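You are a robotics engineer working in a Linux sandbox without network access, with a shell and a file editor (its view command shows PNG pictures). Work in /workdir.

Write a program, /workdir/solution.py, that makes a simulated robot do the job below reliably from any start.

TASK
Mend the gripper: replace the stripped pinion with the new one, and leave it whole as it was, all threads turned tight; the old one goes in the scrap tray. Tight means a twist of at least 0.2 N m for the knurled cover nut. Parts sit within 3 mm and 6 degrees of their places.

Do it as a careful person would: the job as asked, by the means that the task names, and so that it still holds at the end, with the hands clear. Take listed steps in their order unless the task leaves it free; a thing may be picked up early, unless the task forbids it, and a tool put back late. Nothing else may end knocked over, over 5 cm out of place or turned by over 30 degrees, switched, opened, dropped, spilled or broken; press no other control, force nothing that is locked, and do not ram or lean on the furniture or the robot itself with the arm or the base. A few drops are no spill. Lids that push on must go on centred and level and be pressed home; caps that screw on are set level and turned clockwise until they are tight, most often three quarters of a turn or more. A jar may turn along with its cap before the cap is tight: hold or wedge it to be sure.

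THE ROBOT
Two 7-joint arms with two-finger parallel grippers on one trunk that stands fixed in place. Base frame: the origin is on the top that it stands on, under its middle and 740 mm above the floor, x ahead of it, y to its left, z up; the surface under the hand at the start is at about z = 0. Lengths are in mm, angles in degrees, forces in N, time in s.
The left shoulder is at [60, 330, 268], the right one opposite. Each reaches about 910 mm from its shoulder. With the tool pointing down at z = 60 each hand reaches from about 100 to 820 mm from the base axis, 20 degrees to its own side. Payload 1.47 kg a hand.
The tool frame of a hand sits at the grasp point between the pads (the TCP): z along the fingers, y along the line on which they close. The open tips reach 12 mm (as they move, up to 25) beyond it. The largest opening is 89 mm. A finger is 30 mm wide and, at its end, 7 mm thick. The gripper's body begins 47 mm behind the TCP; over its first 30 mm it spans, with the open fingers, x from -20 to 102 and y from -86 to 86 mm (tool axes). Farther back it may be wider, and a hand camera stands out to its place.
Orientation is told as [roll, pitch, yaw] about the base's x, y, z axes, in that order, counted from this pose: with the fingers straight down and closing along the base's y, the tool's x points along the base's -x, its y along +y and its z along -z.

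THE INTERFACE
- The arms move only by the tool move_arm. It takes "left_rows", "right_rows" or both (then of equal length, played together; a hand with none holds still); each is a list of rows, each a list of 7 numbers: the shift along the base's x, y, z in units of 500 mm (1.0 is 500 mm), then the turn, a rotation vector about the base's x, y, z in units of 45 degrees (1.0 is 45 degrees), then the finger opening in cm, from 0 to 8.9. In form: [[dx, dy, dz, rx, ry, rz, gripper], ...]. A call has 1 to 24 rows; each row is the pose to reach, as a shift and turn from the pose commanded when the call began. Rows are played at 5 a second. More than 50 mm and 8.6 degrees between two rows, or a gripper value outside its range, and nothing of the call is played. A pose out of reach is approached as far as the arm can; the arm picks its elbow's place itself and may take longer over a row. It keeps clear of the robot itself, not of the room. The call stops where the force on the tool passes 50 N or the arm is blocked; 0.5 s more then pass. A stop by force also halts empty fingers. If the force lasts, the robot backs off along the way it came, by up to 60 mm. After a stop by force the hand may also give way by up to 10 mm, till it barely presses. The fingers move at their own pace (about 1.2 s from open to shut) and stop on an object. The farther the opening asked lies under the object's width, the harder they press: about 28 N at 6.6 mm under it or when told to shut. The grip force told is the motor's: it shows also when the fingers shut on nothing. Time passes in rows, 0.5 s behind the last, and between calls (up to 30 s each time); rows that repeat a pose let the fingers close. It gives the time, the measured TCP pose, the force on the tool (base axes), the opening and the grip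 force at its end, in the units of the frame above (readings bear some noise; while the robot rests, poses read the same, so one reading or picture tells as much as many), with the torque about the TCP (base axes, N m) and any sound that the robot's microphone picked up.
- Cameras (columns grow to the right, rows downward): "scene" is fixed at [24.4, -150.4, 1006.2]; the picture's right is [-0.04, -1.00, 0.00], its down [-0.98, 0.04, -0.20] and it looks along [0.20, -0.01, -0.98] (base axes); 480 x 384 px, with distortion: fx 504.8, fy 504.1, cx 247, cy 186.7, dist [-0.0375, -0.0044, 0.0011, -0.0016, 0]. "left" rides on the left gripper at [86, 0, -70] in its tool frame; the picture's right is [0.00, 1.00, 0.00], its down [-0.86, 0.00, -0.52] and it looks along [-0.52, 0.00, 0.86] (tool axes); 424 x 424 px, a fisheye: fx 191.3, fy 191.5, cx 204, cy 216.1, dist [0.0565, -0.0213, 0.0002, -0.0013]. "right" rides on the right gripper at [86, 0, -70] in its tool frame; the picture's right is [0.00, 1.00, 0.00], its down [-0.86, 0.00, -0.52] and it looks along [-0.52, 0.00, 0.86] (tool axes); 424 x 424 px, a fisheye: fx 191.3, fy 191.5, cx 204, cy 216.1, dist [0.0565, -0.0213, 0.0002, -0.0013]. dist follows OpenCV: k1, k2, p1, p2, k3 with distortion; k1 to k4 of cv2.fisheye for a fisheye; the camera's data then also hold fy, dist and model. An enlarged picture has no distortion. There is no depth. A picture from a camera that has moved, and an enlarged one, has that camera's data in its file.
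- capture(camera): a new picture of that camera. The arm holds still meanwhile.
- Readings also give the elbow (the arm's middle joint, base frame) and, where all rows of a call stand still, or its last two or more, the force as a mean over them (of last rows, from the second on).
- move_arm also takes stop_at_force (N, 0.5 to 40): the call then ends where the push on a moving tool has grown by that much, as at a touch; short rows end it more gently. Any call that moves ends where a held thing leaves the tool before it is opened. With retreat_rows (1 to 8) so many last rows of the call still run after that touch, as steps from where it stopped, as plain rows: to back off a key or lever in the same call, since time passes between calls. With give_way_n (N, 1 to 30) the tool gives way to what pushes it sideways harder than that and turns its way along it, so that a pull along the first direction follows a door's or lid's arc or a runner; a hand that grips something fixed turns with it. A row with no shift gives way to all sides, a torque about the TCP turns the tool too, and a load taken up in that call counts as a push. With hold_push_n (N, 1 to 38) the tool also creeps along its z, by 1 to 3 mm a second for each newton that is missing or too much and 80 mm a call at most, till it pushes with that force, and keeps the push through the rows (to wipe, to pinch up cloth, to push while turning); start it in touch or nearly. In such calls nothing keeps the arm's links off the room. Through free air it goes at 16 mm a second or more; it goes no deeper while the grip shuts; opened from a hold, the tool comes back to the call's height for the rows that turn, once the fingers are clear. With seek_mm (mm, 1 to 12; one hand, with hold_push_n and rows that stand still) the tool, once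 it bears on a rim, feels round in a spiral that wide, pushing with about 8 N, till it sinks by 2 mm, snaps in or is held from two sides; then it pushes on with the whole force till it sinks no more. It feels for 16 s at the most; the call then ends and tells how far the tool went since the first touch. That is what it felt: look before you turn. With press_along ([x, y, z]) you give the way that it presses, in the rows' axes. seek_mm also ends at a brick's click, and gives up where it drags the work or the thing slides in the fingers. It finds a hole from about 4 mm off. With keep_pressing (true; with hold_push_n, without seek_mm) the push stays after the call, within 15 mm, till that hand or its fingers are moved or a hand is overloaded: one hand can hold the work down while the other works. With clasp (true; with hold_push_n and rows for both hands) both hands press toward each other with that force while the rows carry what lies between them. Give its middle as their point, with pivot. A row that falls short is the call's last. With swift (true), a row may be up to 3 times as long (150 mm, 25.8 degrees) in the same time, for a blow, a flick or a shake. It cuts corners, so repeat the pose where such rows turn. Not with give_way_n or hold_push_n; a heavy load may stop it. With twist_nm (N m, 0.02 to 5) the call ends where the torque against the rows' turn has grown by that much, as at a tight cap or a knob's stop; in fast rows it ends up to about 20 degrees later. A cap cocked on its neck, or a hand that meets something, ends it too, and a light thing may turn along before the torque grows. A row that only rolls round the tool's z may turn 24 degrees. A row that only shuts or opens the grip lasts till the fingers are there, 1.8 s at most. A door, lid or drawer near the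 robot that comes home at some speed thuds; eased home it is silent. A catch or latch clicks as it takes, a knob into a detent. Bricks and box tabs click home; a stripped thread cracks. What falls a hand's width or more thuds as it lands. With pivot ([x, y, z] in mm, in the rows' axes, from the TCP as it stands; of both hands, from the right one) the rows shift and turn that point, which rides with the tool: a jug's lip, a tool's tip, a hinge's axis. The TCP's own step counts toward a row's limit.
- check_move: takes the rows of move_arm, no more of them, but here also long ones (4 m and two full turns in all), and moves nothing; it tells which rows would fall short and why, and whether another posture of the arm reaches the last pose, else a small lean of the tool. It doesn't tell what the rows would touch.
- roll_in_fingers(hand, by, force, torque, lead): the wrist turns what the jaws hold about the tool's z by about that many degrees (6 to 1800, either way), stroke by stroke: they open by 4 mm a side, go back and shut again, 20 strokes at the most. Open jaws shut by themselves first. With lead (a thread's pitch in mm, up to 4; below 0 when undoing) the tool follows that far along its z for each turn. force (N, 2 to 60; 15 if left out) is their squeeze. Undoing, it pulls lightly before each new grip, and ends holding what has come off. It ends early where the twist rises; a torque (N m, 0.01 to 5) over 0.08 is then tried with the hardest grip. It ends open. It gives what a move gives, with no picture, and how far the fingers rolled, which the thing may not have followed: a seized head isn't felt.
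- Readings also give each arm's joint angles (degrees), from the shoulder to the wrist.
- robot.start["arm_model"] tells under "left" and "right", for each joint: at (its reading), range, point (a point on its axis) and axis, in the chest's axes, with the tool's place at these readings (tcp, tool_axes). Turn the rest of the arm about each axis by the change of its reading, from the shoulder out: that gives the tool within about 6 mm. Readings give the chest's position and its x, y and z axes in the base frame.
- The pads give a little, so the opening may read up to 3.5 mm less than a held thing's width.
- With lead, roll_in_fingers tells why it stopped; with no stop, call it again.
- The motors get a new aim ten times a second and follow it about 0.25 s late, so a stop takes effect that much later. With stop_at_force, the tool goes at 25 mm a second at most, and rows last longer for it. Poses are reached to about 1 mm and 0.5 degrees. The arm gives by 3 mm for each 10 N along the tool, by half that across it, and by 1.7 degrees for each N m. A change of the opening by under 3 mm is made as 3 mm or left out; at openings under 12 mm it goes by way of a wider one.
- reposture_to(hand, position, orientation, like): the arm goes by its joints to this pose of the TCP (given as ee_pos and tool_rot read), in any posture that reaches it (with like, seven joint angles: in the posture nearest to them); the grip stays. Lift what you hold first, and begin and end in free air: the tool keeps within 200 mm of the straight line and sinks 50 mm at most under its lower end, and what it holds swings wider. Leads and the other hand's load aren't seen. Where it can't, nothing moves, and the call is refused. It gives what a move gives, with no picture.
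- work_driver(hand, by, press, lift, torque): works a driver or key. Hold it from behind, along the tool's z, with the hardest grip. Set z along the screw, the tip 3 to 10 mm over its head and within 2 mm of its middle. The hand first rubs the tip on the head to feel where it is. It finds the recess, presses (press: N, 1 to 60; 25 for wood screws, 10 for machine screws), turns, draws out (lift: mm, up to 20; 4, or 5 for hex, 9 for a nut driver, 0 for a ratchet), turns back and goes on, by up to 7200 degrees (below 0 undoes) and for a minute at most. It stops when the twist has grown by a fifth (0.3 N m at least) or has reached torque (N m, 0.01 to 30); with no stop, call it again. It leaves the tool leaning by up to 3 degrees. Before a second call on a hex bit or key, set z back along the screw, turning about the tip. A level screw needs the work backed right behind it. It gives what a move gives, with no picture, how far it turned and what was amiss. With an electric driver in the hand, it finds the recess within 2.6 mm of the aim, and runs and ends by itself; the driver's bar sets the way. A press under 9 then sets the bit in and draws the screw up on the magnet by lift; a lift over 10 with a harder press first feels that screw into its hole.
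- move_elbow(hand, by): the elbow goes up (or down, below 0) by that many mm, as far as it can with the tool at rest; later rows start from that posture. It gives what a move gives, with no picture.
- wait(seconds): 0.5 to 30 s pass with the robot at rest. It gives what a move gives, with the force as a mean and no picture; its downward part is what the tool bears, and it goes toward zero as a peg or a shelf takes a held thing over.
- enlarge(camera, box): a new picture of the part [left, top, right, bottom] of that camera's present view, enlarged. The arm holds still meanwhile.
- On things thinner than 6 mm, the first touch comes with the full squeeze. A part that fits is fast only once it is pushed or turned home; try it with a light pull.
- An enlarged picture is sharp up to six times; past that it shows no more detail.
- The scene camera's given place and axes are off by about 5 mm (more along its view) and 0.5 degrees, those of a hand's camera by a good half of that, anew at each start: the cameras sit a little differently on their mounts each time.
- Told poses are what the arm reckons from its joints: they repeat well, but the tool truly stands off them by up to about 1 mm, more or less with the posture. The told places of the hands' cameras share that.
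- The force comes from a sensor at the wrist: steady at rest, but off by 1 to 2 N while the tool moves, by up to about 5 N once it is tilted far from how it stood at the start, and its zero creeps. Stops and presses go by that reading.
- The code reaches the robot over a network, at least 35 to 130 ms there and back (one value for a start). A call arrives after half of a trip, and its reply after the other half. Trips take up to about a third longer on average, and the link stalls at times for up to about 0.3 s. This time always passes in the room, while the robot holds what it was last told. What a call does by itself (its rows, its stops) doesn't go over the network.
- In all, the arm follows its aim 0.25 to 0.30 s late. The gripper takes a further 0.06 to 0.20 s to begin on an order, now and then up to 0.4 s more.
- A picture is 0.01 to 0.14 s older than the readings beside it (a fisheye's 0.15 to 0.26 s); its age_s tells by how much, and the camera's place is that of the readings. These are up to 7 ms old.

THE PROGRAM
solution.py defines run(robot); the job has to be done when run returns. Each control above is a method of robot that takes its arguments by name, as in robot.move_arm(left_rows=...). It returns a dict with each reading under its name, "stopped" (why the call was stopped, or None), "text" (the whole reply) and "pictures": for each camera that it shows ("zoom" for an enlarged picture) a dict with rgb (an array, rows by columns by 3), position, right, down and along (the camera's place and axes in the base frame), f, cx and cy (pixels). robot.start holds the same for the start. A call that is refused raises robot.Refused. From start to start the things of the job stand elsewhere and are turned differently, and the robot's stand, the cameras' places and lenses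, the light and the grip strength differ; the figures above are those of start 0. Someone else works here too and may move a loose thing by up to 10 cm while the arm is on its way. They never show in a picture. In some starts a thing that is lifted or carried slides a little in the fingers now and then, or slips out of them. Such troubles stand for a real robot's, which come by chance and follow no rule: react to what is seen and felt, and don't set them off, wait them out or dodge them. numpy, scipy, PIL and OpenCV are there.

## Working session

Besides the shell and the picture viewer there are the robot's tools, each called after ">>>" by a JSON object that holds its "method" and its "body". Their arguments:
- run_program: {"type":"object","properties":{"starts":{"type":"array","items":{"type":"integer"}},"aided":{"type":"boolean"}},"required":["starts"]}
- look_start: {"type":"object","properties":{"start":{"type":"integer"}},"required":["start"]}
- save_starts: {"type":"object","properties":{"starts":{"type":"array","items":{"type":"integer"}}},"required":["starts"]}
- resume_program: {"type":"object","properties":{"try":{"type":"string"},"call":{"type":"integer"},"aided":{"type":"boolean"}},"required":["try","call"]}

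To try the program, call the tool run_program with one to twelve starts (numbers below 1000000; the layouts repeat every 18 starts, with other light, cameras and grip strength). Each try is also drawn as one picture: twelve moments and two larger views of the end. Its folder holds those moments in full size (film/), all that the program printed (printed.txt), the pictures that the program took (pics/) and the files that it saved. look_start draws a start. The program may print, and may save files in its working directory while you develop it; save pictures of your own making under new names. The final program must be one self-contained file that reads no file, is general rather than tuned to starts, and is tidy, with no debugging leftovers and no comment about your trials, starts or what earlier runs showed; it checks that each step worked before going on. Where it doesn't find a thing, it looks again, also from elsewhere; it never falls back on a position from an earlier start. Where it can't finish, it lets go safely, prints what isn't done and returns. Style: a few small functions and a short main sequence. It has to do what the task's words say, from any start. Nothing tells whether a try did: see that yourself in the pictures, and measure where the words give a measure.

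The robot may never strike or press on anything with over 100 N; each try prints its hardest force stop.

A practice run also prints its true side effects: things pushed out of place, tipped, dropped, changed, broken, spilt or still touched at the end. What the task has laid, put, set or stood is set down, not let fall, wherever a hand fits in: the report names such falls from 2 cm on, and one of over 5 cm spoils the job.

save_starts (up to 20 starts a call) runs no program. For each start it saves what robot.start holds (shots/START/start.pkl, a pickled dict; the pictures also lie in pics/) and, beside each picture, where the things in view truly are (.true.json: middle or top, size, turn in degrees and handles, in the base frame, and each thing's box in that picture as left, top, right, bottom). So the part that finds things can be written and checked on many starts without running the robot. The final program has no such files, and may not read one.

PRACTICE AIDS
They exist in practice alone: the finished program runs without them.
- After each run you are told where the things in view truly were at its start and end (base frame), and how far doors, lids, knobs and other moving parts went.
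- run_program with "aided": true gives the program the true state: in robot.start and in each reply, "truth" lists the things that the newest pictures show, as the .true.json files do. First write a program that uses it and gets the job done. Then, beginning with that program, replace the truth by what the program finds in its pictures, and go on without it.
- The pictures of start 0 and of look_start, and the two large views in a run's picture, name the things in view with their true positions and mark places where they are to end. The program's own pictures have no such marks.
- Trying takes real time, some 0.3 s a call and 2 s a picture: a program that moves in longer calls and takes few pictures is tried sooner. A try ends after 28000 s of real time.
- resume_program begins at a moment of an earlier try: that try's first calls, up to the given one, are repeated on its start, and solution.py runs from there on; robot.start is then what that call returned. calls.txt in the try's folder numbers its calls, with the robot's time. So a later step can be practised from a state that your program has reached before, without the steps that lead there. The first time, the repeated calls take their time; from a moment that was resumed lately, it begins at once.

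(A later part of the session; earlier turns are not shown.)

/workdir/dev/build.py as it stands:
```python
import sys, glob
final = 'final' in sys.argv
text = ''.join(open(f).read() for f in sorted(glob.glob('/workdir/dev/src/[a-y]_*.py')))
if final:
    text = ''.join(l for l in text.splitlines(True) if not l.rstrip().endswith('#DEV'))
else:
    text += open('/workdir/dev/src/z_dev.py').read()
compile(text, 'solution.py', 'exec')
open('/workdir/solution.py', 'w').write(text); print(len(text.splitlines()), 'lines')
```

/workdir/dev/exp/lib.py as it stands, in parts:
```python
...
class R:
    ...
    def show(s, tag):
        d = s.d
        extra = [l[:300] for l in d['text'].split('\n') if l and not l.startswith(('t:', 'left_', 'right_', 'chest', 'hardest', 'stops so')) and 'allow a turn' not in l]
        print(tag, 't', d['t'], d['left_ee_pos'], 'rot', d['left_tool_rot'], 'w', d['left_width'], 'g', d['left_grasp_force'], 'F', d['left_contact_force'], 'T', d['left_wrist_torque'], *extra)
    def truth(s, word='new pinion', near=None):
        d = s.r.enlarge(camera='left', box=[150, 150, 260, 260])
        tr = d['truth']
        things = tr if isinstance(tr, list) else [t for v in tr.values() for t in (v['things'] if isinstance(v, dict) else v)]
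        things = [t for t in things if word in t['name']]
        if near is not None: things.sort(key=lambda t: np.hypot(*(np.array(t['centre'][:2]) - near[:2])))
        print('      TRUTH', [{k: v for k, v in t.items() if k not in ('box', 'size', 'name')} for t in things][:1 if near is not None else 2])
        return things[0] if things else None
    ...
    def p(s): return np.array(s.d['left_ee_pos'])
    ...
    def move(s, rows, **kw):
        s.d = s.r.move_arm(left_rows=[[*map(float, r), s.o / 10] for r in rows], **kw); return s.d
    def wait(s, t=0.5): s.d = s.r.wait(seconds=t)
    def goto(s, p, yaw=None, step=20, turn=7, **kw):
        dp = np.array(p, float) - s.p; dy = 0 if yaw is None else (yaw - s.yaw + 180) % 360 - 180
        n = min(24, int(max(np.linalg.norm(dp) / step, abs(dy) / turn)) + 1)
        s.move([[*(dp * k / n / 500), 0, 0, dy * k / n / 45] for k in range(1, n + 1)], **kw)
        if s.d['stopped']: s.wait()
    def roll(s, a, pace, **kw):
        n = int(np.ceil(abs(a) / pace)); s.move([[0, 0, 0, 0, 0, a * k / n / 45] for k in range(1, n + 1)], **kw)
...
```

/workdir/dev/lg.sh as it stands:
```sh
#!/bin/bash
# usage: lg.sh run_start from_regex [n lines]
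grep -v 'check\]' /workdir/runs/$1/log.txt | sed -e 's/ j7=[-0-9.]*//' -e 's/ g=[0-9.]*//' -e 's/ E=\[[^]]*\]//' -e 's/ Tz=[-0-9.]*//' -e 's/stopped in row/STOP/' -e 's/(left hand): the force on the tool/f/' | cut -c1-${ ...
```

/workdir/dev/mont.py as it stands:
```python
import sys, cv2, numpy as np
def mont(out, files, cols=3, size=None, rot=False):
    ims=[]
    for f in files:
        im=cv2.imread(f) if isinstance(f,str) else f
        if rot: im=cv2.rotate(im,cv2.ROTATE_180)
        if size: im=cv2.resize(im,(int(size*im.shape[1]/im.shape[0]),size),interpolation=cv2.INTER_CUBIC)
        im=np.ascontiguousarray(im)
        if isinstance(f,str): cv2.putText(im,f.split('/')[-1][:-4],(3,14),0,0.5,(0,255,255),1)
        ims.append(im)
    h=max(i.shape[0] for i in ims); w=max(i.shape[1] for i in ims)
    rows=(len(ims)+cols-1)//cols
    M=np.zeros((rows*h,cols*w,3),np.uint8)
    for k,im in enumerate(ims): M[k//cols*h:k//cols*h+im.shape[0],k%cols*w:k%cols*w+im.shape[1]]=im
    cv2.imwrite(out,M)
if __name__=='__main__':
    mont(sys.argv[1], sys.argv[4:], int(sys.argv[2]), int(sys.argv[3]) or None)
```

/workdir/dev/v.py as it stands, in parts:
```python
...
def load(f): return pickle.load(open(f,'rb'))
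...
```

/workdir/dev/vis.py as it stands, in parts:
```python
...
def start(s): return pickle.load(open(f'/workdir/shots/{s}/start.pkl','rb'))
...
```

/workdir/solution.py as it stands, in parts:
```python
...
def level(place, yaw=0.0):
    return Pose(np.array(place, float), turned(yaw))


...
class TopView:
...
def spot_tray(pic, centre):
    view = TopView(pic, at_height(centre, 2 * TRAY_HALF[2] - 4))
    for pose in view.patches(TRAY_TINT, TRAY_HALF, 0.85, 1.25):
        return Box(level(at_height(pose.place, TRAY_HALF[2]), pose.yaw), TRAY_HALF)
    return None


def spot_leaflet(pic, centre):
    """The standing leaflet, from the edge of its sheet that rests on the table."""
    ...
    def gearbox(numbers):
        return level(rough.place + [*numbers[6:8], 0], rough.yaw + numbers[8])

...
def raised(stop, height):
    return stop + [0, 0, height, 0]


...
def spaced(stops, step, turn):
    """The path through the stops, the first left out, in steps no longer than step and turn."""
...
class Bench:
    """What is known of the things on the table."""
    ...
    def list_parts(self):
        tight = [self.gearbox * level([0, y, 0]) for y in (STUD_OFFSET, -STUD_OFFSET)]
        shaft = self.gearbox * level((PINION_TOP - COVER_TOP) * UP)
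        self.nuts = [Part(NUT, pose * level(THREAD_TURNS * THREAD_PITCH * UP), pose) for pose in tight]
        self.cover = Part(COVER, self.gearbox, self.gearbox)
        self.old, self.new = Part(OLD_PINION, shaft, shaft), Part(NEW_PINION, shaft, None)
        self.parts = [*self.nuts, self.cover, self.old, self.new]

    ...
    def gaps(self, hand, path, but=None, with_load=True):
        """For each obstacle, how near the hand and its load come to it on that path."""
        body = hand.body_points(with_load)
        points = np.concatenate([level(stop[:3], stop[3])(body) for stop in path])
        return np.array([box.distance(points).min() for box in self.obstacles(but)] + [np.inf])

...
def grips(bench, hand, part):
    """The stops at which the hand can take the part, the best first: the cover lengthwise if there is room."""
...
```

```bash
cd /workdir; dev/lg.sh 025_start8 'STEP take_off_nuts' 400 | grep -B6 -A12 SLIPPED; dev/lg.sh 025_start7 'STEP fit_nuts' 30
```

```text
  [184 l n1 o36 ] t=219.8 [301.9, -30.1, 120.8] r=[0.1, -0.2, -31.2] w=35.5 F=[0.0, 0.0, 0.0] J=[24, 2, 32, 134, -2, 44, -154]
  [186 l n1 o0 ] t=221.2 [302.0, -29.7, 120.6] r=[0.1, -0.1, -31.2] w=25.9 F=[0.1, 0.0, 0.2] J=[24, 2, 32, 134, -2, 44, -154]
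  [187 l n14 o0 ] t=224.6 [302.6, -29.6, 121.8] r=[0.1, -0.1, -81.1] w=25.9 F=[0.0, 0.6, 2.6] J=[32, 2, 24, 134, -1, 44, 156]
  [188 l n6 o0 {'stop_at_force': 8}] t=226.4 [302.8, -29.5, 127.6] r=[-0.1, 0.3, -81.1] w=25.9 F=[0.0, 0.0, -0.4] J=[32, 2, 24, 133, -1, 46, 156]
  [189 l n3 o0 {'stop_at_force': 12}] t=227.6 [302.6, -29.2, 139.4] r=[0.1, -0.2, -81.1] w=25.9 F=[0.1, 0.0, -0.4] J=[32, 0, 24, 133, 0, 47, 155]
  [192 l n24 o0 ] t=229.2 [283.0, -48.4, 199.9] r=[0.2, 0.0, -100.9] w=0.0 F=[0.4, 0.3, -0.3] J=[34, -4, 25, 126, 2, 58, 137] STOP 5 (left hand): the held thing left the tool; the commanded pose is no
SLIPPED nut [283.  -48.4 199.9 259.1]
  [193 l n1 o36 ] t=230.6 [282.8, -48.4, 200.1] r=[0.2, -0.1, -101.0] w=36.0 F=[0.3, -0.1, 0.1] J=[34, -5, 25, 126, 2, 58, 137]
  [194 l n1 o0 ] t=231.8 [282.8, -48.5, 200.4] r=[0.2, 0.0, -101.0] w=36.0 F=[0.4, 0.0, 0.2] J=[50, -4, 10, 126, 1, 58, 138]
  [197 l n17 o36 ] t=236.0 [283.2, -48.5, 199.9] r=[-0.1, 0.0, 139.2] w=36.0 F=[0.2, -0.1, 0.2] J=[51, -4, 8, 126, 1, 58, 18]
  [199 l n1 o36 ] t=236.9 [283.3, -48.4, 199.9] r=[-0.1, 0.0, 139.3] w=36.0 F=[0.1, -0.2, 0.1] J=[51, -4, 8, 126, 1, 58, 18]
FIT fit010 nut guess [283.  -48.4  15. ] -100.8 -> [285.45 -47.23  15.  ] -100.37 score 0.11 TRUE [235.0, -68.0] top 98.0 yaw -177.0 tilt 157
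  [204 l n24 o36 ] t=243.6 [350.2, -49.5, 380.0] r=[0.2, 0.0, 28.9] w=36.0 F=[-0.2, -0.1, -0.2] J=[47, 1, 5, 91, 0, 88, -98]
  [206 l n5 o36 ] t=245.2 [368.9, -48.8, 379.9] r=[0.3, 0.2, -0.2] w=36.0 F=[-0.3, -0.1, -0.1] J=[46, 4, 6, 88, 0, 89, -129]
  [208 l n1 o36 ] t=246.0 [368.6, -47.9, 380.1] r=[-0.2, -0.2, -0.1] w=36.0 F=[0.2, 0.4, 0.3] J=[46, 3, 6, 89, 0, 88, -129]
  [213 l n24 o36 ] t=253.0 [416.1, 170.1, 199.7] r=[-0.3, 0.0, 114.7] w=36.0 F=[0.0, -0.1, -0.4] J=[27, -14, -3, 136, -1, 57, -40]
  [215 l n9 o36 ] t=255.4 [414.5, 170.7, 200.3] r=[-0.3, 0.0, 179.8] w=36.0 F=[-0.1, -0.3, 0.1] J=[20, -14, 4, 136, 1, 58, 23]
  [217 l n1 o36 ] t=256.2 [415.5, 170.2, 200.3] r=[0.0, -0.4, -179.7] w=36.0 F=[0.4, 0.1, -0.1] J=[20, -13, 4, 136, 1, 58, 23]
FIT fit011 nut guess [415.1  170.42  15.  ] 90.0 -> [415.2  171.41  15.  ] 89.5 score 0.69 TRUE [416.0, 170.0] top 15.0 yaw -167.0 tilt 0
--
  [261 l n1 o36 ] t=297.6 [254.7, -29.1, 143.7] r=[0.1, -0.1, 89.7] w=35.5 F=[0.4, 0.3, 0.0] J=[58, -5, 4, 137, 0, 48, -29]
  [262 l n8 o36 {'stop_at_force': 6}] t=299.8 [254.5, -29.1, 112.5] r=[-0.2, 0.3, 89.7] w=35.5 F=[0.1, -0.2, 0.3] J=[57, -2, 4, 140, 0, 42, -29]
  [263 l n1 o0 ] t=301.2 [254.5, -29.3, 112.8] r=[-0.3, 0.3, 89.7] w=25.9 F=[0.3, -0.4, 0.9] J=[57, -2, 4, 140, 0, 42, -29]
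  [264 l n6 o0 {'stop_at_force': 8}] t=302.9 [254.4, -29.2, 119.3] r=[0.0, -0.1, 89.8] w=25.9 F=[0.4, -0.7, -0.9] J=[57, -2, 4, 139, 0, 43, -29]
  [265 l n6 o0 {'stop_at_force': 12}] t=304.7 [254.3, -28.5, 142.6] r=[0.0, -0.1, 89.7] w=25.9 F=[0.3, 0.1, -0.9] J=[57, -5, 4, 137, 0, 48, -29]
  [268 l n18 o0 ] t=306.8 [352.3, 62.5, 200.2] r=[0.5, 0.3, 99.4] w=0.0 F=[-0.2, 0.3, 0.1] J=[52, -12, -9, 134, -2, 58, -37] STOP 8 (left hand): the held thing left the tool; the commanded pose is now
SLIPPED cover [352.3  62.5 200.2  99.4]
  [269 l n1 o36 ] t=308.1 [352.3, 62.8, 199.9] r=[0.4, 0.2, 99.4] w=36.0 F=[0.1, 0.0, 0.1] J=[52, -12, -9, 135, -2, 58, -37]
  [272 l n9 o36 ] t=310.6 [352.2, 62.7, 199.8] r=[0.0, 0.0, 99.9] w=36.0 F=[0.1, -0.1, 0.2] J=[52, -12, -9, 135, -2, 58, -36]
  [274 l n1 o36 ] t=311.5 [353.0, 61.8, 200.7] r=[0.0, 0.0, 99.4] w=36.0 F=[0.1, 0.0, 0.0] J=[52, -12, -9, 134, -2, 58, -36]
FIT fit016 cover guess [352.3  62.5  20. ] 99.72 -> [362.1   74.97  20.  ] 111.72 score 0.07 TRUE [308.0, 52.0] top 116.0 yaw -81.0 tilt 71
  [279 l n20 o36 ] t=317.6 [438.2, 62.5, 380.4] r=[0.0, 0.1, 0.1] w=36.0 F=[-0.2, -0.1, 0.1] J=[52, -2, -16, 94, 0, 88, -144]
  [280 l n1 o0 ] t=318.8 [437.8, 62.5, 380.3] r=[0.0, 0.1, 0.2] w=36.0 F=[0.0, -0.1, 0.3] J=[52, -2, -16, 94, 0, 88, -144]
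  [282 l n1 o36 ] t=319.6 [438.9, 63.0, 380.2] r=[0.0, 0.1, 0.2] w=36.0 F=[0.3, -0.3, 0.2] J=[52, -2, -16, 94, 0, 88, -144]
  [283 l n1 o0 ] t=320.7 [438.8, 63.0, 380.2] r=[0.0, 0.1, 0.2] w=36.0 F=[0.4, -0.3, 0.1] J=[52, -2, -16, 94, 0, 88, -144]
  [286 l n1 o0 ] t=323.2 [438.8, 63.0, 380.2] r=[0.0, 0.1, 0.2] w=36.0 F=[0.3, -0.3, 0.2] J=[52, -2, -16, 94, 0, 88, -144]
  [289 l n24 o36 ] t=328.7 [365.2, 47.3, 199.9] r=[0.0, 0.1, 132.4] w=36.0 F=[0.6, -0.2, 0.1] J=[46, -8, -3, 131, 0, 57, -4]
  [291 l n21 o36 ] t=333.5 [286.9, 45.4, 200.4] r=[0.2, 0.0, -81.8] w=36.0 F=[0.6, -0.3, 0.2] J=[39, -19, 12, 141, 4, 58, 146]
  [293 l n1 o36 ] t=334.4 [286.9, 45.4, 200.0] r=[-0.3, -0.2, -82.0] w=36.0 F=[0.4, 0.0, 0.0] J=[39, -19, 12, 141, 5, 58, 145]
==== STEP fit_nuts
  [349 l n9 o36 ] t=410.8 [113.8, -149.5, 200.0] r=[0.1, 0.4, 95.2] w=36.0 F=[-0.1, 0.4, -0.1] J=[59, 4, 25, 117, -2, 59, 0]
  [350 l n1 o0 ] t=412.0 [113.6, -149.2, 199.9] r=[0.0, -0.1, 95.2] w=36.0 F=[-0.1, 0.2, -0.2] J=[74, 4, 10, 117, -1, 59, 0]
  [352 l n1 o36 ] t=412.9 [114.9, -149.3, 199.9] r=[-0.1, -0.1, 95.2] w=36.0 F=[-0.1, 0.4, -0.2] J=[74, 4, 10, 117, -1, 59, -1]
FIT fit025 nut guess [ 114.27 -149.28   15.  ] 102.84 -> [ 114.36 -149.89   15.  ] 102.34 score 0.68 TRUE [115.0, -150.0] top 15.0 yaw 118.0 tilt 0
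  [357 l n11 o36 ] t=417.2 [114.7, -149.7, 79.9] r=[0.1, 0.1, 95.3] w=36.0 F=[-0.4, 0.0, -0.2] J=[74, 15, 10, 125, -4, 40, 2]
  [359 l n1 o36 ] t=418.0 [113.4, -150.6, 78.9] r=[0.1, 0.1, 94.5] w=36.0 F=[-0.6, 0.2, -0.4] J=[74, 15, 10, 125, -4, 40, 1]
FIT fit026 nut guess [ 114.36 -149.89   15.  ] 102.34 -> [ 114.29 -149.6    15.  ] 105.51 score 0.62 TRUE [115.0, -150.0] top 15.0 yaw 118.0 tilt 0
  [362 l n1 o36 ] t=420.0 [114.3, -149.3, 60.3] r=[0.1, 0.1, 94.6] w=36.0 F=[-0.5, 0.1, 0.5] J=[74, 18, 10, 125, -5, 37, 2]
  [363 l n8 o36 {'stop_at_force': 6}] t=422.2 [114.3, -150.4, 28.7] r=[-0.1, -0.4, 95.0] w=36.0 F=[-0.1, 0.3, -0.3] J=[74, 22, 9, 125, -6, 34, 3]
  [364 l n1 o0 ] t=423.7 [114.3, -150.4, 28.6] r=[-0.1, -0.4, 95.1] w=0.0 F=[-0.2, 0.2, -0.3] J=[74, 22, 9, 125, -6, 34, 3]
  [365 l n1 o36 ] t=425.1 [114.3, -150.4, 28.6] r=[-0.1, -0.4, 95.1] w=36.0 F=[-0.2, 0.2, -0.3] J=[74, 22, 9, 125, -6, 34, 3]
  [368 l n12 o36 ] t=428.3 [114.4, -149.2, 200.3] r=[-0.2, 0.4, 97.8] w=36.0 F=[-0.1, 0.1, -0.4] J=[71, 4, 13, 117, -1, 59, 2]
  [370 l n1 o36 ] t=429.2 [114.9, -149.2, 200.2] r=[0.1, -0.3, 98.3] w=36.0 F=[-0.5, 0.3, -0.1] J=[71, 4, 13, 117, -1, 59, 2]
FIT fit027 nut guess [ 114.29 -149.6    15.  ] 105.51 -> [ 101.86 -152.63   15.  ] 106.02 score 0.02 TRUE [78.0, -63.0] top 15.0 yaw 145.0 tilt 0
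  [375 l n20 o36 ] t=435.1 [200.0, -149.7, 379.6] r=[0.1, 0.1, -0.4] w=36.0 F=[-0.4, -0.1, -0.3] J=[60, 6, 15, 85, -1, 89, -106]
  [377 l n1 o36 ] t=436.0 [200.1, -149.7, 380.7] r=[0.1, 0.0, 0.1] w=36.0 F=[-0.3, 0.0, -0.4] J=[60, 6, 15, 85, -1, 89, -105]
NOTICED nut [ 114.29 -149.6    15.  ] [ 75.79 -61.87  15.  ]
  [382 l n21 o36 ] t=442.4 [75.7, -61.3, 199.6] r=[0.0, -0.2, 90.2] w=36.0 F=[-0.3, 0.3, -0.4] J=[62, -14, 25, 135, 7, 58, -8]
  [383 l n1 o0 ] t=443.6 [75.4, -61.4, 199.6] r=[0.0, 0.2, 90.2] w=36.0 F=[-0.1, 0.0, -0.4] J=[84, -13, 4, 136, 1, 57, -3]
  [385 l n1 o36 ] t=444.5 [76.3, -61.6, 199.8] r=[-0.1, -0.3, 90.2] w=36.0 F=[-0.1, 0.4, 0.0] J=[84, -13, 4, 135, 1, 58, -3]
FIT fit028 nut guess [ 75.79 -61.87  15.  ] 180.0 -> [ 78.21 -62.49  15.  ] -179.5 score 0.62 TRUE [78.0, -63.0] top 15.0 yaw 145.0 tilt 0
  [390 l n11 o36 ] t=448.7 [77.4, -61.9, 79.0] r=[-0.1, 0.0, 90.2] w=36.0 F=[-0.6, 0.0, -0.3] J=[82, 0, 6, 144, 0, 35, -2]
  [392 l n1 o36 ] t=449.6 [78.3, -63.4, 80.1] r=[-0.1, 0.0, 90.7] w=36.0 F=[-0.4, 0.7, -0.4] J=[82, 1, 6, 144, 0, 36, -2]
FIT fit029 nut guess [ 78.21 -62.49  15.  ] -179.5 -> [ 78.16 -61.72  15.  ] -178.84 score 0.65 TRUE [78.0, -63.0] top 15.0 yaw 145.0 tilt 0
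  [395 l n1 o36 ] t=451.6 [78.7, -60.3, 59.2] r=[0.3, 0.1, 90.4] w=36.0 F=[-0.4, 0.4, -0.2] J=[81, 3, 6, 145, 0, 32, -2]
  [396 l n8 o36 {'stop_at_force': 6}] t=453.8 [78.0, -62.6, 29.6] r=[0.3, 0.2, 90.4] w=36.0 F=[-0.1, 0.2, -0.1] J=[81, 9, 6, 145, -1, 26, -1]
  [397 l n1 o0 ] t=455.0 [78.0, -62.7, 29.7] r=[0.3, 0.2, 90.4] w=25.6 F=[-0.3, 0.1, 0.3] J=[81, 9, 6, 145, -1, 26, -1]
  [398 l n6 o0 {'stop_at_force': 8}] t=456.9 [78.2, -62.6, 36.2] r=[-0.3, -0.2, 90.4] w=25.6 F=[-0.4, 0.3, -0.6] J=[82, 8, 6, 145, -2, 28, 0]
  [399 l n3 o0 {'stop_at_force': 12}] t=458.1 [78.3, -62.7, 47.6] r=[0.2, -0.2, 90.4] w=25.6 F=[-0.3, -0.1, -0.8] J=[81, 6, 6, 145, -1, 30, -2]
```

View /workdir/runs/025_start8/film.png

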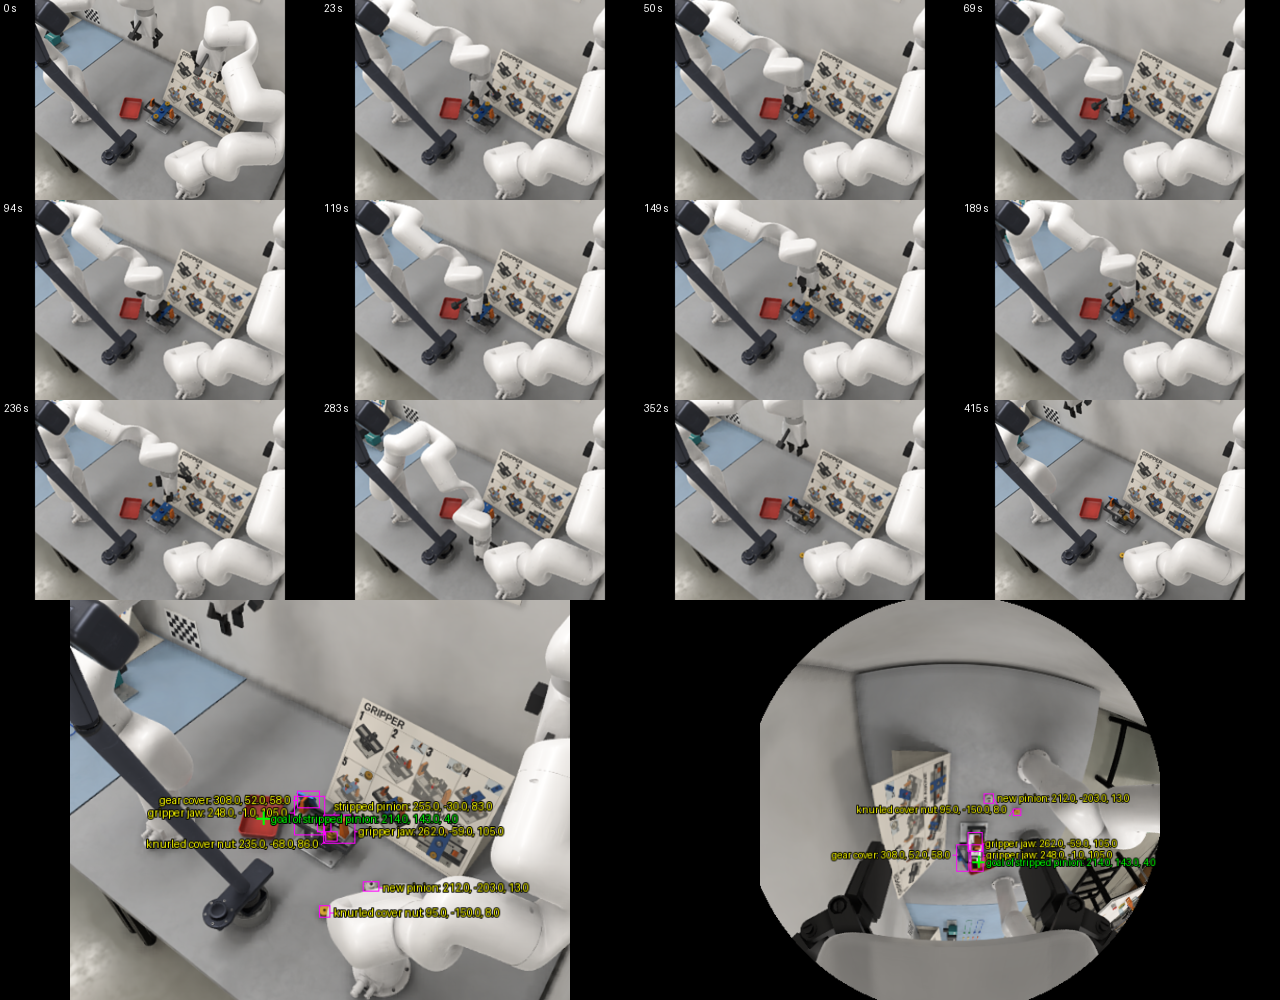

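```bash
cd /workdir; cat dev/exp/lib.py - > dev/exp/nut1.py <<'E'
def run(robot):
    r = R(robot); home = r.p; yaw0 = r.yaw
    seat, entry = 121.7, 3
    for off, seek, turn in (([0.8, 0.5], 1, 150), ([-2, 0], 0, 150), ([1, 1], 1, 90), ([0.5, 0.5], 0, 45), ([-2, -1], 1, 90), ([1.0, 0.3], 1, 20)):
        over = np.array([*(home[:2] + off), seat + entry + 8])
        r.goto(over); r.goto([*(home[:2] + off), seat + entry + 3]); r.show(f'goto {off}')
        r.goto([*r.p[:2], seat - 5], step=1.2, stop_at_force=5); r.show(f'   touch {r.p[2] - seat:.1f}'); r.truth('nut', home)
        if seek:
            r.move([[0] * 6] * 2, hold_push_n=5, seek_mm=4); r.show(f'   seek {r.p[2] - seat:.1f}'); r.wait(); r.truth('nut', home)
        r.roll(-turn, 7.5, twist_nm=0.13); r.show(f'   turned {turn}'); r.truth('nut', home)
        r.goto([*r.p[:2], r.p[2] + 7], step=1.2, stop_at_force=8); r.show('   pull'); r.truth('nut', home)
        r.roll(turn + 3, 23); r.show('   back')
        r.goto([*r.p[:2], home[2]], step=3, stop_at_force=10); r.show('   lifted'); r.truth('nut', home)
        r.roll(-3, 23)
E
cp dev/exp/nut1.py solution.py
```

```text
(no output)
```

>>> {"method": "resume_program", "body": {"try": "016_start2", "call": 85, "aided": true}}

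```text
start 2: the program ran to its end; ended at 247 s after 96 calls; force stops 0; side effects: gr nut0 is still touched; picture: runs/026_start2/film.png
truly, at the start (base frame, mm): gripper jaw middle [298.0, -52.0, 105.0], turned -90.0 degrees; gripper jaw middle [312.0, -108.0, 105.0], turned 90.0 degrees; new pinion middle [189.0, -214.0, 13.0], turned 69.0 degrees; gear cover middle [305.0, -80.0, 91.0], turned -90.0 degrees; knurled cover nut middle [258.0, -80.0, 93.0], turned -90.0 degrees; knurled cover nut middle [352.0, -80.0, 93.0], turned -90.0 degrees; stripped pinion middle [305.0, -80.0, 83.0], turned -90.0 degrees; scrap top [228.0, 182.0, 4.0], turned -69.0 degrees; leaflet middle [559.0, -22.0, 133.0], turned -87.0 degrees; scrap tray middle [228.0, 182.0, 14.0], turned -69.0 degrees
truly, at the end (base frame, mm): gripper jaw middle [298.0, -52.0, 105.0], turned -90.0 degrees; gripper jaw middle [312.0, -108.0, 105.0], turned 90.0 degrees; new pinion middle [189.0, -214.0, 13.0], turned 69.0 degrees; gear cover middle [305.0, -80.0, 91.0], turned -90.0 degrees; knurled cover nut middle [258.0, -80.0, 115.0], turned -74.0 degrees; knurled cover nut middle [352.0, -80.0, 93.0], turned -90.0 degrees; stripped pinion middle [305.0, -80.0, 83.0], turned -90.0 degrees; scrap top [228.0, 182.0, 4.0], turned -69.0 degrees; scrap tray middle [228.0, 182.0, 14.0], turned -69.0 degrees; leaflet middle [559.0, -22.0, 133.0], turned -87.0 degrees
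sank and bears again, or is held from two sides; the commanded pose is now the measured one
      TRUTH [{'centre': [258.0, -80.0, 99.0], 'yaw': -74.0, 'tilt': 0, 'foot_top_z': [92.0, 107.0]}]
   turned 90 t 221.7 [259.1, -79.9, 123.2] rot [0.7, -0.1, -177.3] w 25.5 g 20.7 F [2.8, -2.1, -1.0] T [-0.17, -0.09, 0.03]
      TRUTH [{'centre': [258.0, -80.0, 99.0], 'yaw': -164.0, 'tilt': 0, 'foot_top_z': [91.0, 106.0]}]
   pull t 224.2 [259.0, -79.9, 123.2] rot [0.7, 0.1, -177.4] w 25.5 g 21.3 F [2.9, -2.4, -0.8] T [0.0, -0.08, 0.02]
      TRUTH [{'centre': [258.0, -80.0, 99.0], 'yaw': -164.0, 'tilt': 0, 'foot_top_z': [91.0, 106.0]}]
   back t 225.8 [257.4, -79.1, 123.6] rot [0.8, -0.1, -84.2] w 25.5 g 21.2 F [-0.1, 0.4, 0.9] T [-0.03, 0.01, -0.01]
   lifted t 227.6 [257.2, -79.0, 138.4] rot [0.8, -0.1, -84.3] w 25.5 g 20.6 F [-0.1, 0.2, 0.0] T [0.0, -0.03, 0.0]
      TRUTH [{'centre': [258.0, -80.0, 114.0], 'yaw': -71.0, 'tilt': 0, 'foot_top_z': [107.0, 122.0]}]
goto [1.0, 0.3] t 230.1 [257.8, -79.9, 127.2] rot [0.8, -0.1, -87.3] w 25.5 g 21.1 F [0.1, -0.3, -0.4] T [0.05, 0.02, 0.0]
   touch 2.1 t 232.8 [257.8, -79.3, 123.8] rot [0.8, -0.1, -87.4] w 25.5 g 20.9 F [-0.2, 0.0, 0.4] T [0.06, 0.01, -0.02]
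      TRUTH [{'centre': [258.0, -80.0, 99.0], 'yaw': -74.0, 'tilt': 0, 'foot_top_z': [92.0, 107.0]}]
   seek 1.8 t 238.3 [257.9, -79.0, 123.5] rot [0.5, -0.9, -87.2] w 25.5 g 21.3 F [-0.1, 0.3, 0.5] T [-0.03, 0.06, 0.03] the left tool went since the first touch: [0.1, 0.4, -0.2] stopped in row 2 (left hand): it sank and bears again, or is held from two sides; the commanded pose is now the measured one
      TRUTH [{'centre': [258.0, -80.0, 99.0], 'yaw': -74.0, 'tilt': 0, 'foot_top_z': [92.0, 107.0]}]
   turned 20 t 240.6 [258.3, -79.0, 123.5] rot [0.7, -0.8, -107.2] w 25.5 g 20.9 F [0.6, 0.3, 0.8] T [0.0, 0.02, 0.02]
      TRUTH [{'centre': [258.0, -80.0, 99.0], 'yaw': -94.0, 'tilt': 0, 'foot_top_z': [92.0, 107.0]}]
   pull t 243.2 [258.3, -79.0, 123.5] rot [0.6, -0.8, -107.2] w 25.5 g 21.3 F [0.3, 0.3, 0.5] T [-0.01, 0.04, -0.01]
      TRUTH [{'centre': [258.0, -80.0, 99.0], 'yaw': -94.0, 'tilt': 0, 'foot_top_z': [92.0, 107.0]}]
   back t 244.1 [258.2, -78.9, 123.5] rot [0.6, -0.8, -84.0] w 25.5 g 20.6 F [0.0, 0.3, 0.3] T [-0.02, -0.01, 0.0]
   lifted t 245.9 [257.5, -79.3, 138.6] rot [0.6, -0.8, -84.3] w 25.5 g 21.2 F [-0.2, 0.4, -0.3] T [-0.05, -0.04, -0.01]
      TRUTH [{'centre': [258.0, -80.0, 114.0], 'yaw': -71.0, 'tilt': 0, 'foot_top_z': [107.0, 122.0]}]
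```

```bash
cd /workdir; cut -c1-260 runs/026_start2/printed.txt | head -62
```

```text
goto [0.8, 0.5] t 121.0 [258.1, -78.8, 127.6] rot [0.1, 0.2, -89.4] w 25.5 g 21.4 F [-0.3, 0.0, -0.4] T [0.0, -0.05, 0.01]
   touch 0.8 t 123.9 [257.8, -79.4, 122.5] rot [0.1, 0.1, -89.4] w 25.5 g 21.6 F [0.0, 0.0, 0.3] T [-0.03, -0.01, -0.02]
      TRUTH [{'centre': [258.0, -80.0, 99.0], 'yaw': -81.0, 'tilt': 0, 'foot_top_z': [92.0, 107.0]}]
   seek 0.4 t 135.6 [258.1, -79.3, 122.1] rot [0.3, 0.0, -88.2] w 25.5 g 20.7 F [-0.3, 0.4, 1.1] T [-0.02, 0.03, -0.01] the left tool went since the first touch: [0.3, 0.3, -0.6] stopped in row 2 (left hand): it sank and bears again, or is held from two sides;
      TRUTH [{'centre': [258.0, -80.0, 99.0], 'yaw': -77.0, 'tilt': 0, 'foot_top_z': [92.0, 107.0]}]
   turned 150 t 141.3 [258.5, -80.9, 121.9] rot [0.4, 0.4, 121.7] w 25.5 g 21.1 F [1.8, -5.1, -2.0] T [-0.12, -0.01, 0.03]
      TRUTH [{'centre': [258.0, -80.0, 99.0], 'yaw': 133.0, 'tilt': 0, 'foot_top_z': [91.0, 106.0]}]
   pull t 143.9 [258.2, -80.5, 122.4] rot [0.4, 0.2, 121.8] w 25.5 g 20.3 F [1.0, -2.8, -1.2] T [-0.15, -0.02, -0.03]
      TRUTH [{'centre': [258.0, -80.0, 99.0], 'yaw': 133.0, 'tilt': 0, 'foot_top_z': [91.0, 106.0]}]
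   back t 146.0 [257.9, -79.4, 122.6] rot [0.5, 0.2, -85.0] w 25.5 g 20.9 F [-0.4, 0.2, 2.8] T [-0.01, -0.03, -0.01]
   lifted t 147.8 [258.3, -79.1, 138.2] rot [0.5, 0.1, -85.3] w 25.5 g 21.3 F [-0.3, 0.5, -0.1] T [-0.05, -0.05, -0.01]
      TRUTH [{'centre': [259.0, -79.0, 115.0], 'yaw': -74.0, 'tilt': 0, 'foot_top_z': [107.0, 122.0]}]
goto [-2, 0] t 150.2 [255.9, -79.8, 127.7] rot [0.5, 0.2, -88.1] w 25.5 g 21.0 F [0.1, -0.3, 0.3] T [0.03, 0.0, 0.0]
   touch 1.0 t 153.3 [257.6, -79.6, 122.7] rot [0.5, 0.0, -88.0] w 25.5 g 20.6 F [4.4, -1.8, -0.6] T [-0.05, -0.03, -0.02]
      TRUTH [{'centre': [258.0, -80.0, 99.0], 'yaw': -77.0, 'tilt': 0, 'foot_top_z': [92.0, 107.0]}]
   turned 150 t 157.9 [258.0, -80.2, 122.4] rot [0.3, 0.4, 122.0] w 25.5 g 20.9 F [4.8, -2.4, -2.5] T [-0.12, -0.1, 0.03]
      TRUTH [{'centre': [258.0, -80.0, 99.0], 'yaw': 134.0, 'tilt': 0, 'foot_top_z': [91.0, 106.0]}]
   pull t 160.6 [257.8, -79.9, 122.7] rot [0.3, 0.4, 121.9] w 25.5 g 20.4 F [4.5, -1.9, -1.2] T [-0.06, -0.11, -0.02]
      TRUTH [{'centre': [258.0, -80.0, 99.0], 'yaw': 134.0, 'tilt': 0, 'foot_top_z': [91.0, 106.0]}]
   back t 162.8 [257.2, -80.1, 123.1] rot [0.7, -0.1, -85.2] w 25.5 g 20.8 F [4.1, -1.2, 0.6] T [-0.08, -0.16, 0.0]
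   lifted t 164.6 [255.6, -79.8, 138.7] rot [0.4, 0.1, -85.3] w 25.5 g 21.1 F [0.1, 0.1, -0.1] T [-0.02, 0.01, -0.01]
      TRUTH [{'centre': [256.0, -79.0, 115.0], 'yaw': -73.0, 'tilt': 0, 'foot_top_z': [107.0, 122.0]}]
goto [1, 1] t 167.0 [257.4, -78.6, 127.5] rot [0.4, 0.1, -88.3] w 25.5 g 21.6 F [-0.2, 0.1, 0.0] T [0.01, -0.03, -0.01]
   touch 1.7 t 169.8 [257.6, -80.2, 123.4] rot [0.4, 0.1, -88.3] w 25.5 g 21.6 F [-0.2, 0.0, 0.4] T [-0.03, -0.07, -0.02]
      TRUTH [{'centre': [258.0, -80.0, 99.0], 'yaw': -76.0, 'tilt': 0, 'foot_top_z': [92.0, 107.0]}]
   seek 1.2 t 181.6 [257.9, -79.3, 122.9] rot [0.9, 0.1, -87.3] w 25.5 g 20.7 F [-0.7, 0.4, 1.2] T [-0.01, 0.0, -0.01] the left tool went since the first touch: [0.2, 0.6, -0.2] stopped in row 2 (left hand): it sank and bears again, or is held from two sides; 
      TRUTH [{'centre': [258.0, -80.0, 99.0], 'yaw': -74.0, 'tilt': 0, 'foot_top_z': [92.0, 107.0]}]
   turned 90 t 185.7 [258.7, -80.0, 123.0] rot [0.9, 0.0, -177.2] w 25.5 g 21.1 F [0.2, -0.2, 0.4] T [0.02, -0.02, 0.01]
      TRUTH [{'centre': [258.0, -80.0, 99.0], 'yaw': -164.0, 'tilt': 0, 'foot_top_z': [91.0, 106.0]}]
   pull t 188.3 [258.7, -80.0, 123.0] rot [0.9, 0.0, -177.2] w 25.5 g 21.3 F [0.0, -0.2, 0.4] T [0.04, -0.01, -0.01]
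      TRUTH [{'centre': [258.0, -80.0, 99.0], 'yaw': -164.0, 'tilt': 0, 'foot_top_z': [91.0, 106.0]}]
   back t 190.1 [257.9, -79.6, 123.0] rot [0.9, 0.1, -84.2] w 25.5 g 20.8 F [-0.3, 0.3, 1.0] T [-0.02, 0.05, 0.0]
   lifted t 191.8 [257.8, -79.8, 138.6] rot [0.9, 0.1, -84.4] w 25.5 g 20.4 F [0.1, 0.5, -0.2] T [-0.06, -0.01, -0.01]
      TRUTH [{'centre': [259.0, -80.0, 115.0], 'yaw': -71.0, 'tilt': 0, 'foot_top_z': [107.0, 122.0]}]
goto [0.5, 0.5] t 194.3 [257.1, -80.2, 127.4] rot [0.8, 0.2, -87.1] w 25.5 g 20.7 F [0.1, 0.1, 0.0] T [0.0, 0.02, 0.0]
   touch 1.7 t 197.3 [257.5, -79.5, 123.4] rot [0.8, 0.1, -87.2] w 25.5 g 21.0 F [0.3, 0.2, 0.4] T [-0.02, 0.05, -0.03]
      TRUTH [{'centre': [258.0, -80.0, 99.0], 'yaw': -74.0, 'tilt': 0, 'foot_top_z': [92.0, 107.0]}]
   turned 45 t 199.2 [257.9, -79.4, 123.3] rot [0.8, 0.1, -132.2] w 25.5 g 21.0 F [0.6, -0.1, 0.3] T [0.01, 0.06, 0.02]
      TRUTH [{'centre': [258.0, -80.0, 99.0], 'yaw': -119.0, 'tilt': 0, 'foot_top_z': [91.0, 106.0]}]
   pull t 201.8 [257.9, -79.4, 123.3] rot [0.8, 0.1, -132.1] w 25.5 g 21.3 F [0.1, 0.2, 0.4] T [0.0, 0.03, 0.0]
      TRUTH [{'centre': [258.0, -80.0, 99.0], 'yaw': -119.0, 'tilt': 0, 'foot_top_z': [91.0, 106.0]}]
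   back t 203.0 [257.5, -79.4, 123.4] rot [0.7, 0.2, -84.4] w 25.5 g 21.1 F [-0.2, 0.2, 0.8] T [-0.01, -0.04, 0.01]
   lifted t 204.8 [257.6, -80.4, 139.1] rot [0.7, 0.2, -84.5] w 25.5 g 21.0 F [-0.1, 0.2, -0.2] T [-0.01, -0.01, -0.01]
      TRUTH [{'centre': [258.0, -81.0, 115.0], 'yaw': -71.0, 'tilt': 0, 'foot_top_z': [107.0, 122.0]}]
goto [-2, -1] t 207.3 [255.3, -80.6, 127.2] rot [0.7, 0.2, -87.3] w 25.5 g 20.6 F [-0.1, -0.1, -0.1] T [0.03, -0.04, 0.0]
   touch 4.5 t 209.5 [255.4, -80.9, 126.2] rot [0.7, 0.2, -87.2] w 25.5 g 21.1 F [0.0, 0.1, 0.6] T [-0.02, -0.02, 0.01]
      TRUTH [{'centre': [256.0, -81.0, 102.0], 'yaw': -74.0, 'tilt': 0, 'foot_top_z': [95.0, 110.0]}]
   seek 1.8 t 217.6 [257.6, -78.7, 123.5] rot [0.6, -0.3, -87.4] w 25.5 g 21.3 F [-0.3, -0.1, 1.1] T [-0.08, -0.05, 0.01] the left tool went since the first touch: [2.1, 2.0, -2.9] stopped in row 2 (left hand): it sank and bears again, or is held from two side
      TRUTH [{'centre': [258.0, -80.0, 99.0], 'yaw': -74.0, 'tilt': 0, 'foot_top_z': [92.0, 107.0]}]
   turned 90 t 221.7 [259.1, -79.9, 123.2] rot [0.7, -0.1, -177.3] w 25.5 g 20.7 F [2.8, -2.1, -1.0] T [-0.17, -0.09, 0.03]
      TRUTH [{'centre': [258.0, -80.0, 99.0], 'yaw': -164.0, 'tilt': 0, 'foot_top_z': [91.0, 106.0]}]
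   pull t 224.2 [259.0, -79.9, 123.2] rot [0.7, 0.1, -177.4] w 25.5 g 21.3 F [2.9, -2.4, -0.8] T [0.0, -0.08, 0.02]
      TRUTH [{'centre': [258.0, -80.0, 99.0], 'yaw': -164.0, 'tilt': 0, 'foot_top_z': [91.0, 106.0]}]
   back t 225.8 [257.4, -79.1, 123.6] rot [0.8, -0.1, -84.2] w 25.5 g 21.2 F [-0.1, 0.4, 0.9] T [-0.03, 0.01, -0.01]
   lifted t 227.6 [257.2, -79.0, 138.4] rot [0.8, -0.1, -84.3] w 25.5 g 20.6 F [-0.1, 0.2, 0.0] T [0.0, -0.03, 0.0]
      TRUTH [{'centre': [258.0, -80.0, 114.0], 'yaw': -71.0, 'tilt': 0, 'foot_top_z': [107.0, 122.0]}]
goto [1.0, 0.3] t 230.1 [257.8, -79.9, 127.2] rot [0.8, -0.1, -87.3] w 25.5 g 21.1 F [0.1, -0.3, -0.4] T [0.05, 0.02, 0.0]
   touch 2.1 t 232.8 [257.8, -79.3, 123.8] rot [0.8, -0.1, -87.4] w 25.5 g 20.9 F [-0.2, 0.0, 0.4] T [0.06, 0.01, -0.02]
      TRUTH [{'centre': [258.0, -80.0, 99.0], 'yaw': -74.0, 'tilt': 0, 'foot_top_z': [92.0, 107.0]}]
   seek 1.8 t 238.3 [257.9, -79.0, 123.5] rot [0.5, -0.9, -87.2] w 25.5 g 21.3 F [-0.1, 0.3, 0.5] T [-0.03, 0.06, 0.03] the left tool went since the first touch: [0.1, 0.4, -0.2] stopped in row 2 (left hand): it sank and bears again, or is held from two sides;
      TRUTH [{'centre': [258.0, -80.0, 99.0], 'yaw': -74.0, 'tilt': 0, 'foot_top_z': [92.0, 107.0]}]
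   turned 20 t 240.6 [258.3, -79.0, 123.5] rot [0.7, -0.8, -107.2] w 25.5 g 20.9 F [0.6, 0.3, 0.8] T [0.0, 0.02, 0.02]
```

```bash
cd /workdir; python3 dev/mont.py /tmp/m.png 4 400 runs/025_start0/fit031.jpg runs/025_start0/fit035.jpg runs/025_start0/fit036.jpg runs/025_start0/fit032.jpg runs/025_start1/fit044.jpg runs/025_start1/fit045.jpg runs/025_start7/fit046.jpg runs/025_start8/fit016.jpg; grep -n '^481\|^ *481' runs/025_start0/calls.txt | cut -c1-200; sed -n 478,484p runs/025_start0/calls.txt | cut -c1-200
```

```text
481:481 539.7 s move_arm
478 536.0 s check_move
479 538.8 s move_arm
480 538.9 s check_move
481 539.7 s move_arm
482 540.7 s wait
483 540.8 s enlarge
484 541.1 s check_move
```

View /tmp/m.png

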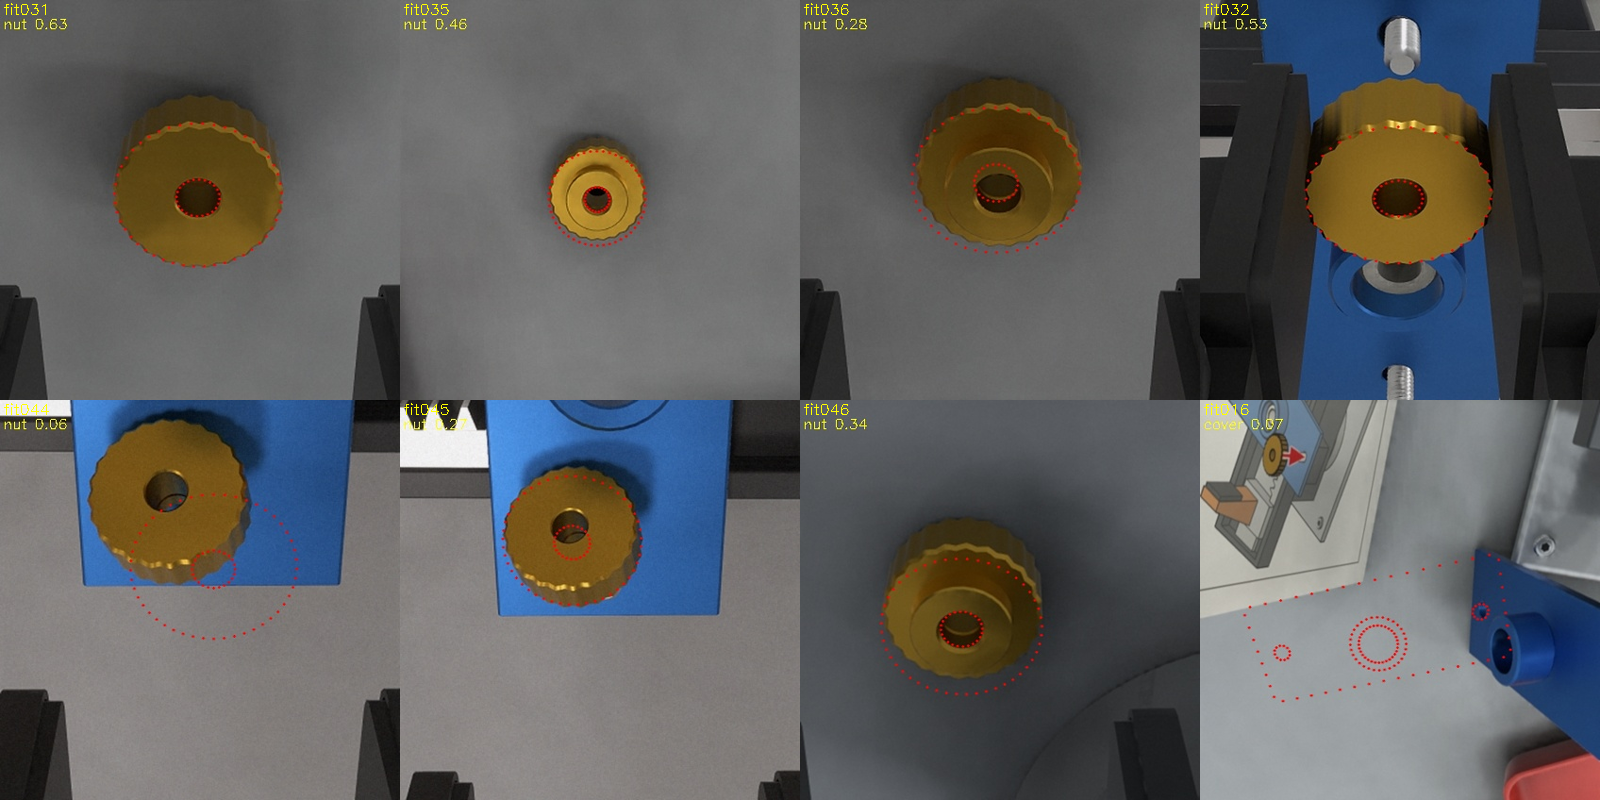

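```bash
cd /workdir/dev; python3 build.py; grep -v '^  \[' ../runs/025_start9/log.txt | head -3 | cut -c1-200; grep CAL ../runs/025_start9/log.txt; grep CAL ../runs/01[234]_start9/log.txt; grep 'FIT.*new pinion' ../runs/01[234]_start9/log.txt | head -4 | cut -c1-200
cat > fake.py <<'E'
import pickle, os, numpy as np
os.chdir('/tmp')
import importlib.util
spec = importlib.util.spec_from_file_location('S', '/workdir/solution.py'); S = importlib.util.module_from_spec(spec)
import sys; sys.modules['S'] = S; spec.loader.exec_module(S)
class Fake:
    class Refused(Exception): pass
    def __init__(s, n): s.start = pickle.load(open(f'/workdir/shots/{n}/start.pkl', 'rb'))
def bench(n, gearbox, yaw=90):
    b = S.Bench(Fake(n)); b.gearbox = S.level([*gearbox, 101], yaw); b.list_parts()
    pic = b.robot.start['pictures']
    for name in ('scene', 'left'):
        b.tray = S.spot_tray(pic[name], b.gearbox.place) or b.tray
        b.leaflet = S.spot_leaflet(pic[name], b.gearbox.place) or b.leaflet
    for h in b.hands: h.slack = 5
    return b
E
cat > /tmp/t.py <<'E'
import sys; sys.path.insert(0,'/workdir/dev')
from fake import *
b = bench(9, (254.6,-30.2)); h = b.worker
b.new.pose = S.level([274.77,-144.56,26], 88.53); h.opening = 26
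for stop in list(S.grips(b,h,b.new))[:10]:
    print(stop, b.gaps(h, S.spaced([S.raised(stop,60), stop],15,1), b.new).round(1))
E
python3 /tmp/t.py
```

```text
1216 lines
==== STEP survey
FIT fit001 closed gearbox guess [258. -33. 101.] 90.0 -> [258.47 -31.37  95.91] 89.89 score 0.72 TRUE [255.0, -30.0] top 101.0 yaw -90.0 tilt 0
FIT fit002 closed gearbox guess [258. -33. 101.] 90.0 -> [257.61 -26.89  96.05] 89.91 score 0.68 TRUE [255.0, -30.0] top 101.0 yaw -90.0 tilt 0
CAL [ 2.72 -0.48 -5.96 -0.07 -0.16 -0.16] [255.06 -29.94 101.  ] 89.98 tray [287.3 150.1  14. ] leaflet [526.1    0.17 119.14]
[ 275.4  -150.53   37.5    96.03] [191.1 126.8 270.5   7.6  60.1  50.9 105.    0.   59.8  51.   54.8  53.1  64.4  60.3   inf]
[ 274.62 -150.56   37.5    88.53] [190.4 126.5 274.1   7.1  61.   52.9 104.7   0.   60.6  53.1  55.7  52.3  64.1  59.3   inf]
[ 276.17 -150.39   37.5   103.53] [189.  124.4 266.    6.9  58.1  47.7 102.4   0.   61.1  49.6  53.7  52.1  63.4  59.7   inf]
[ 274.77 -144.56   37.5    96.03] [186.1 126.9 271.1   1.6  57.3  44.9  99.    0.   55.2  46.4  51.9  48.4  61.2  55.7   inf]
[ 274.77 -144.56   37.5    88.53] [185.4 126.  274.    1.4  58.   46.9  98.7   0.   56.8  48.4  52.7  47.6  60.8  54.7   inf]
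[ 276.92 -150.16   37.5   111.03] [187.3 122.9 262.9   4.2  51.2  44.9 100.6   0.   63.4  48.8  46.6  49.7  61.8  57.7   inf]
[ 274.77 -144.56   37.5   103.53] [184.  125.3 267.4   1.1  53.4  41.9  96.4   0.   56.1  45.4  48.8  47.4  60.2  55.1   inf]
[ 274.77 -144.56   37.5   111.03] [182.6 124.4 265.    0.9  46.8  39.3  94.9   0.   58.3  43.2  42.   45.3  58.9  53.2   inf]
[ 274.77 -144.56   37.5   118.53] [182.5 122.7 263.5   0.   42.2  37.   95.3   0.   59.   37.2  37.1  45.1  57.7  52.3   inf]
[ 274.77 -144.56   37.5    81.03] [183.2 124.7 269.5   0.   54.2  43.7  96.3   0.   53.3  48.9  49.6  45.8  59.6  52.9   inf]grep: ../runs/01[234]_start9/log.txt: No such file or directory
grep: ../runs/01[234]_start9/log.txt: No such file or directory
```

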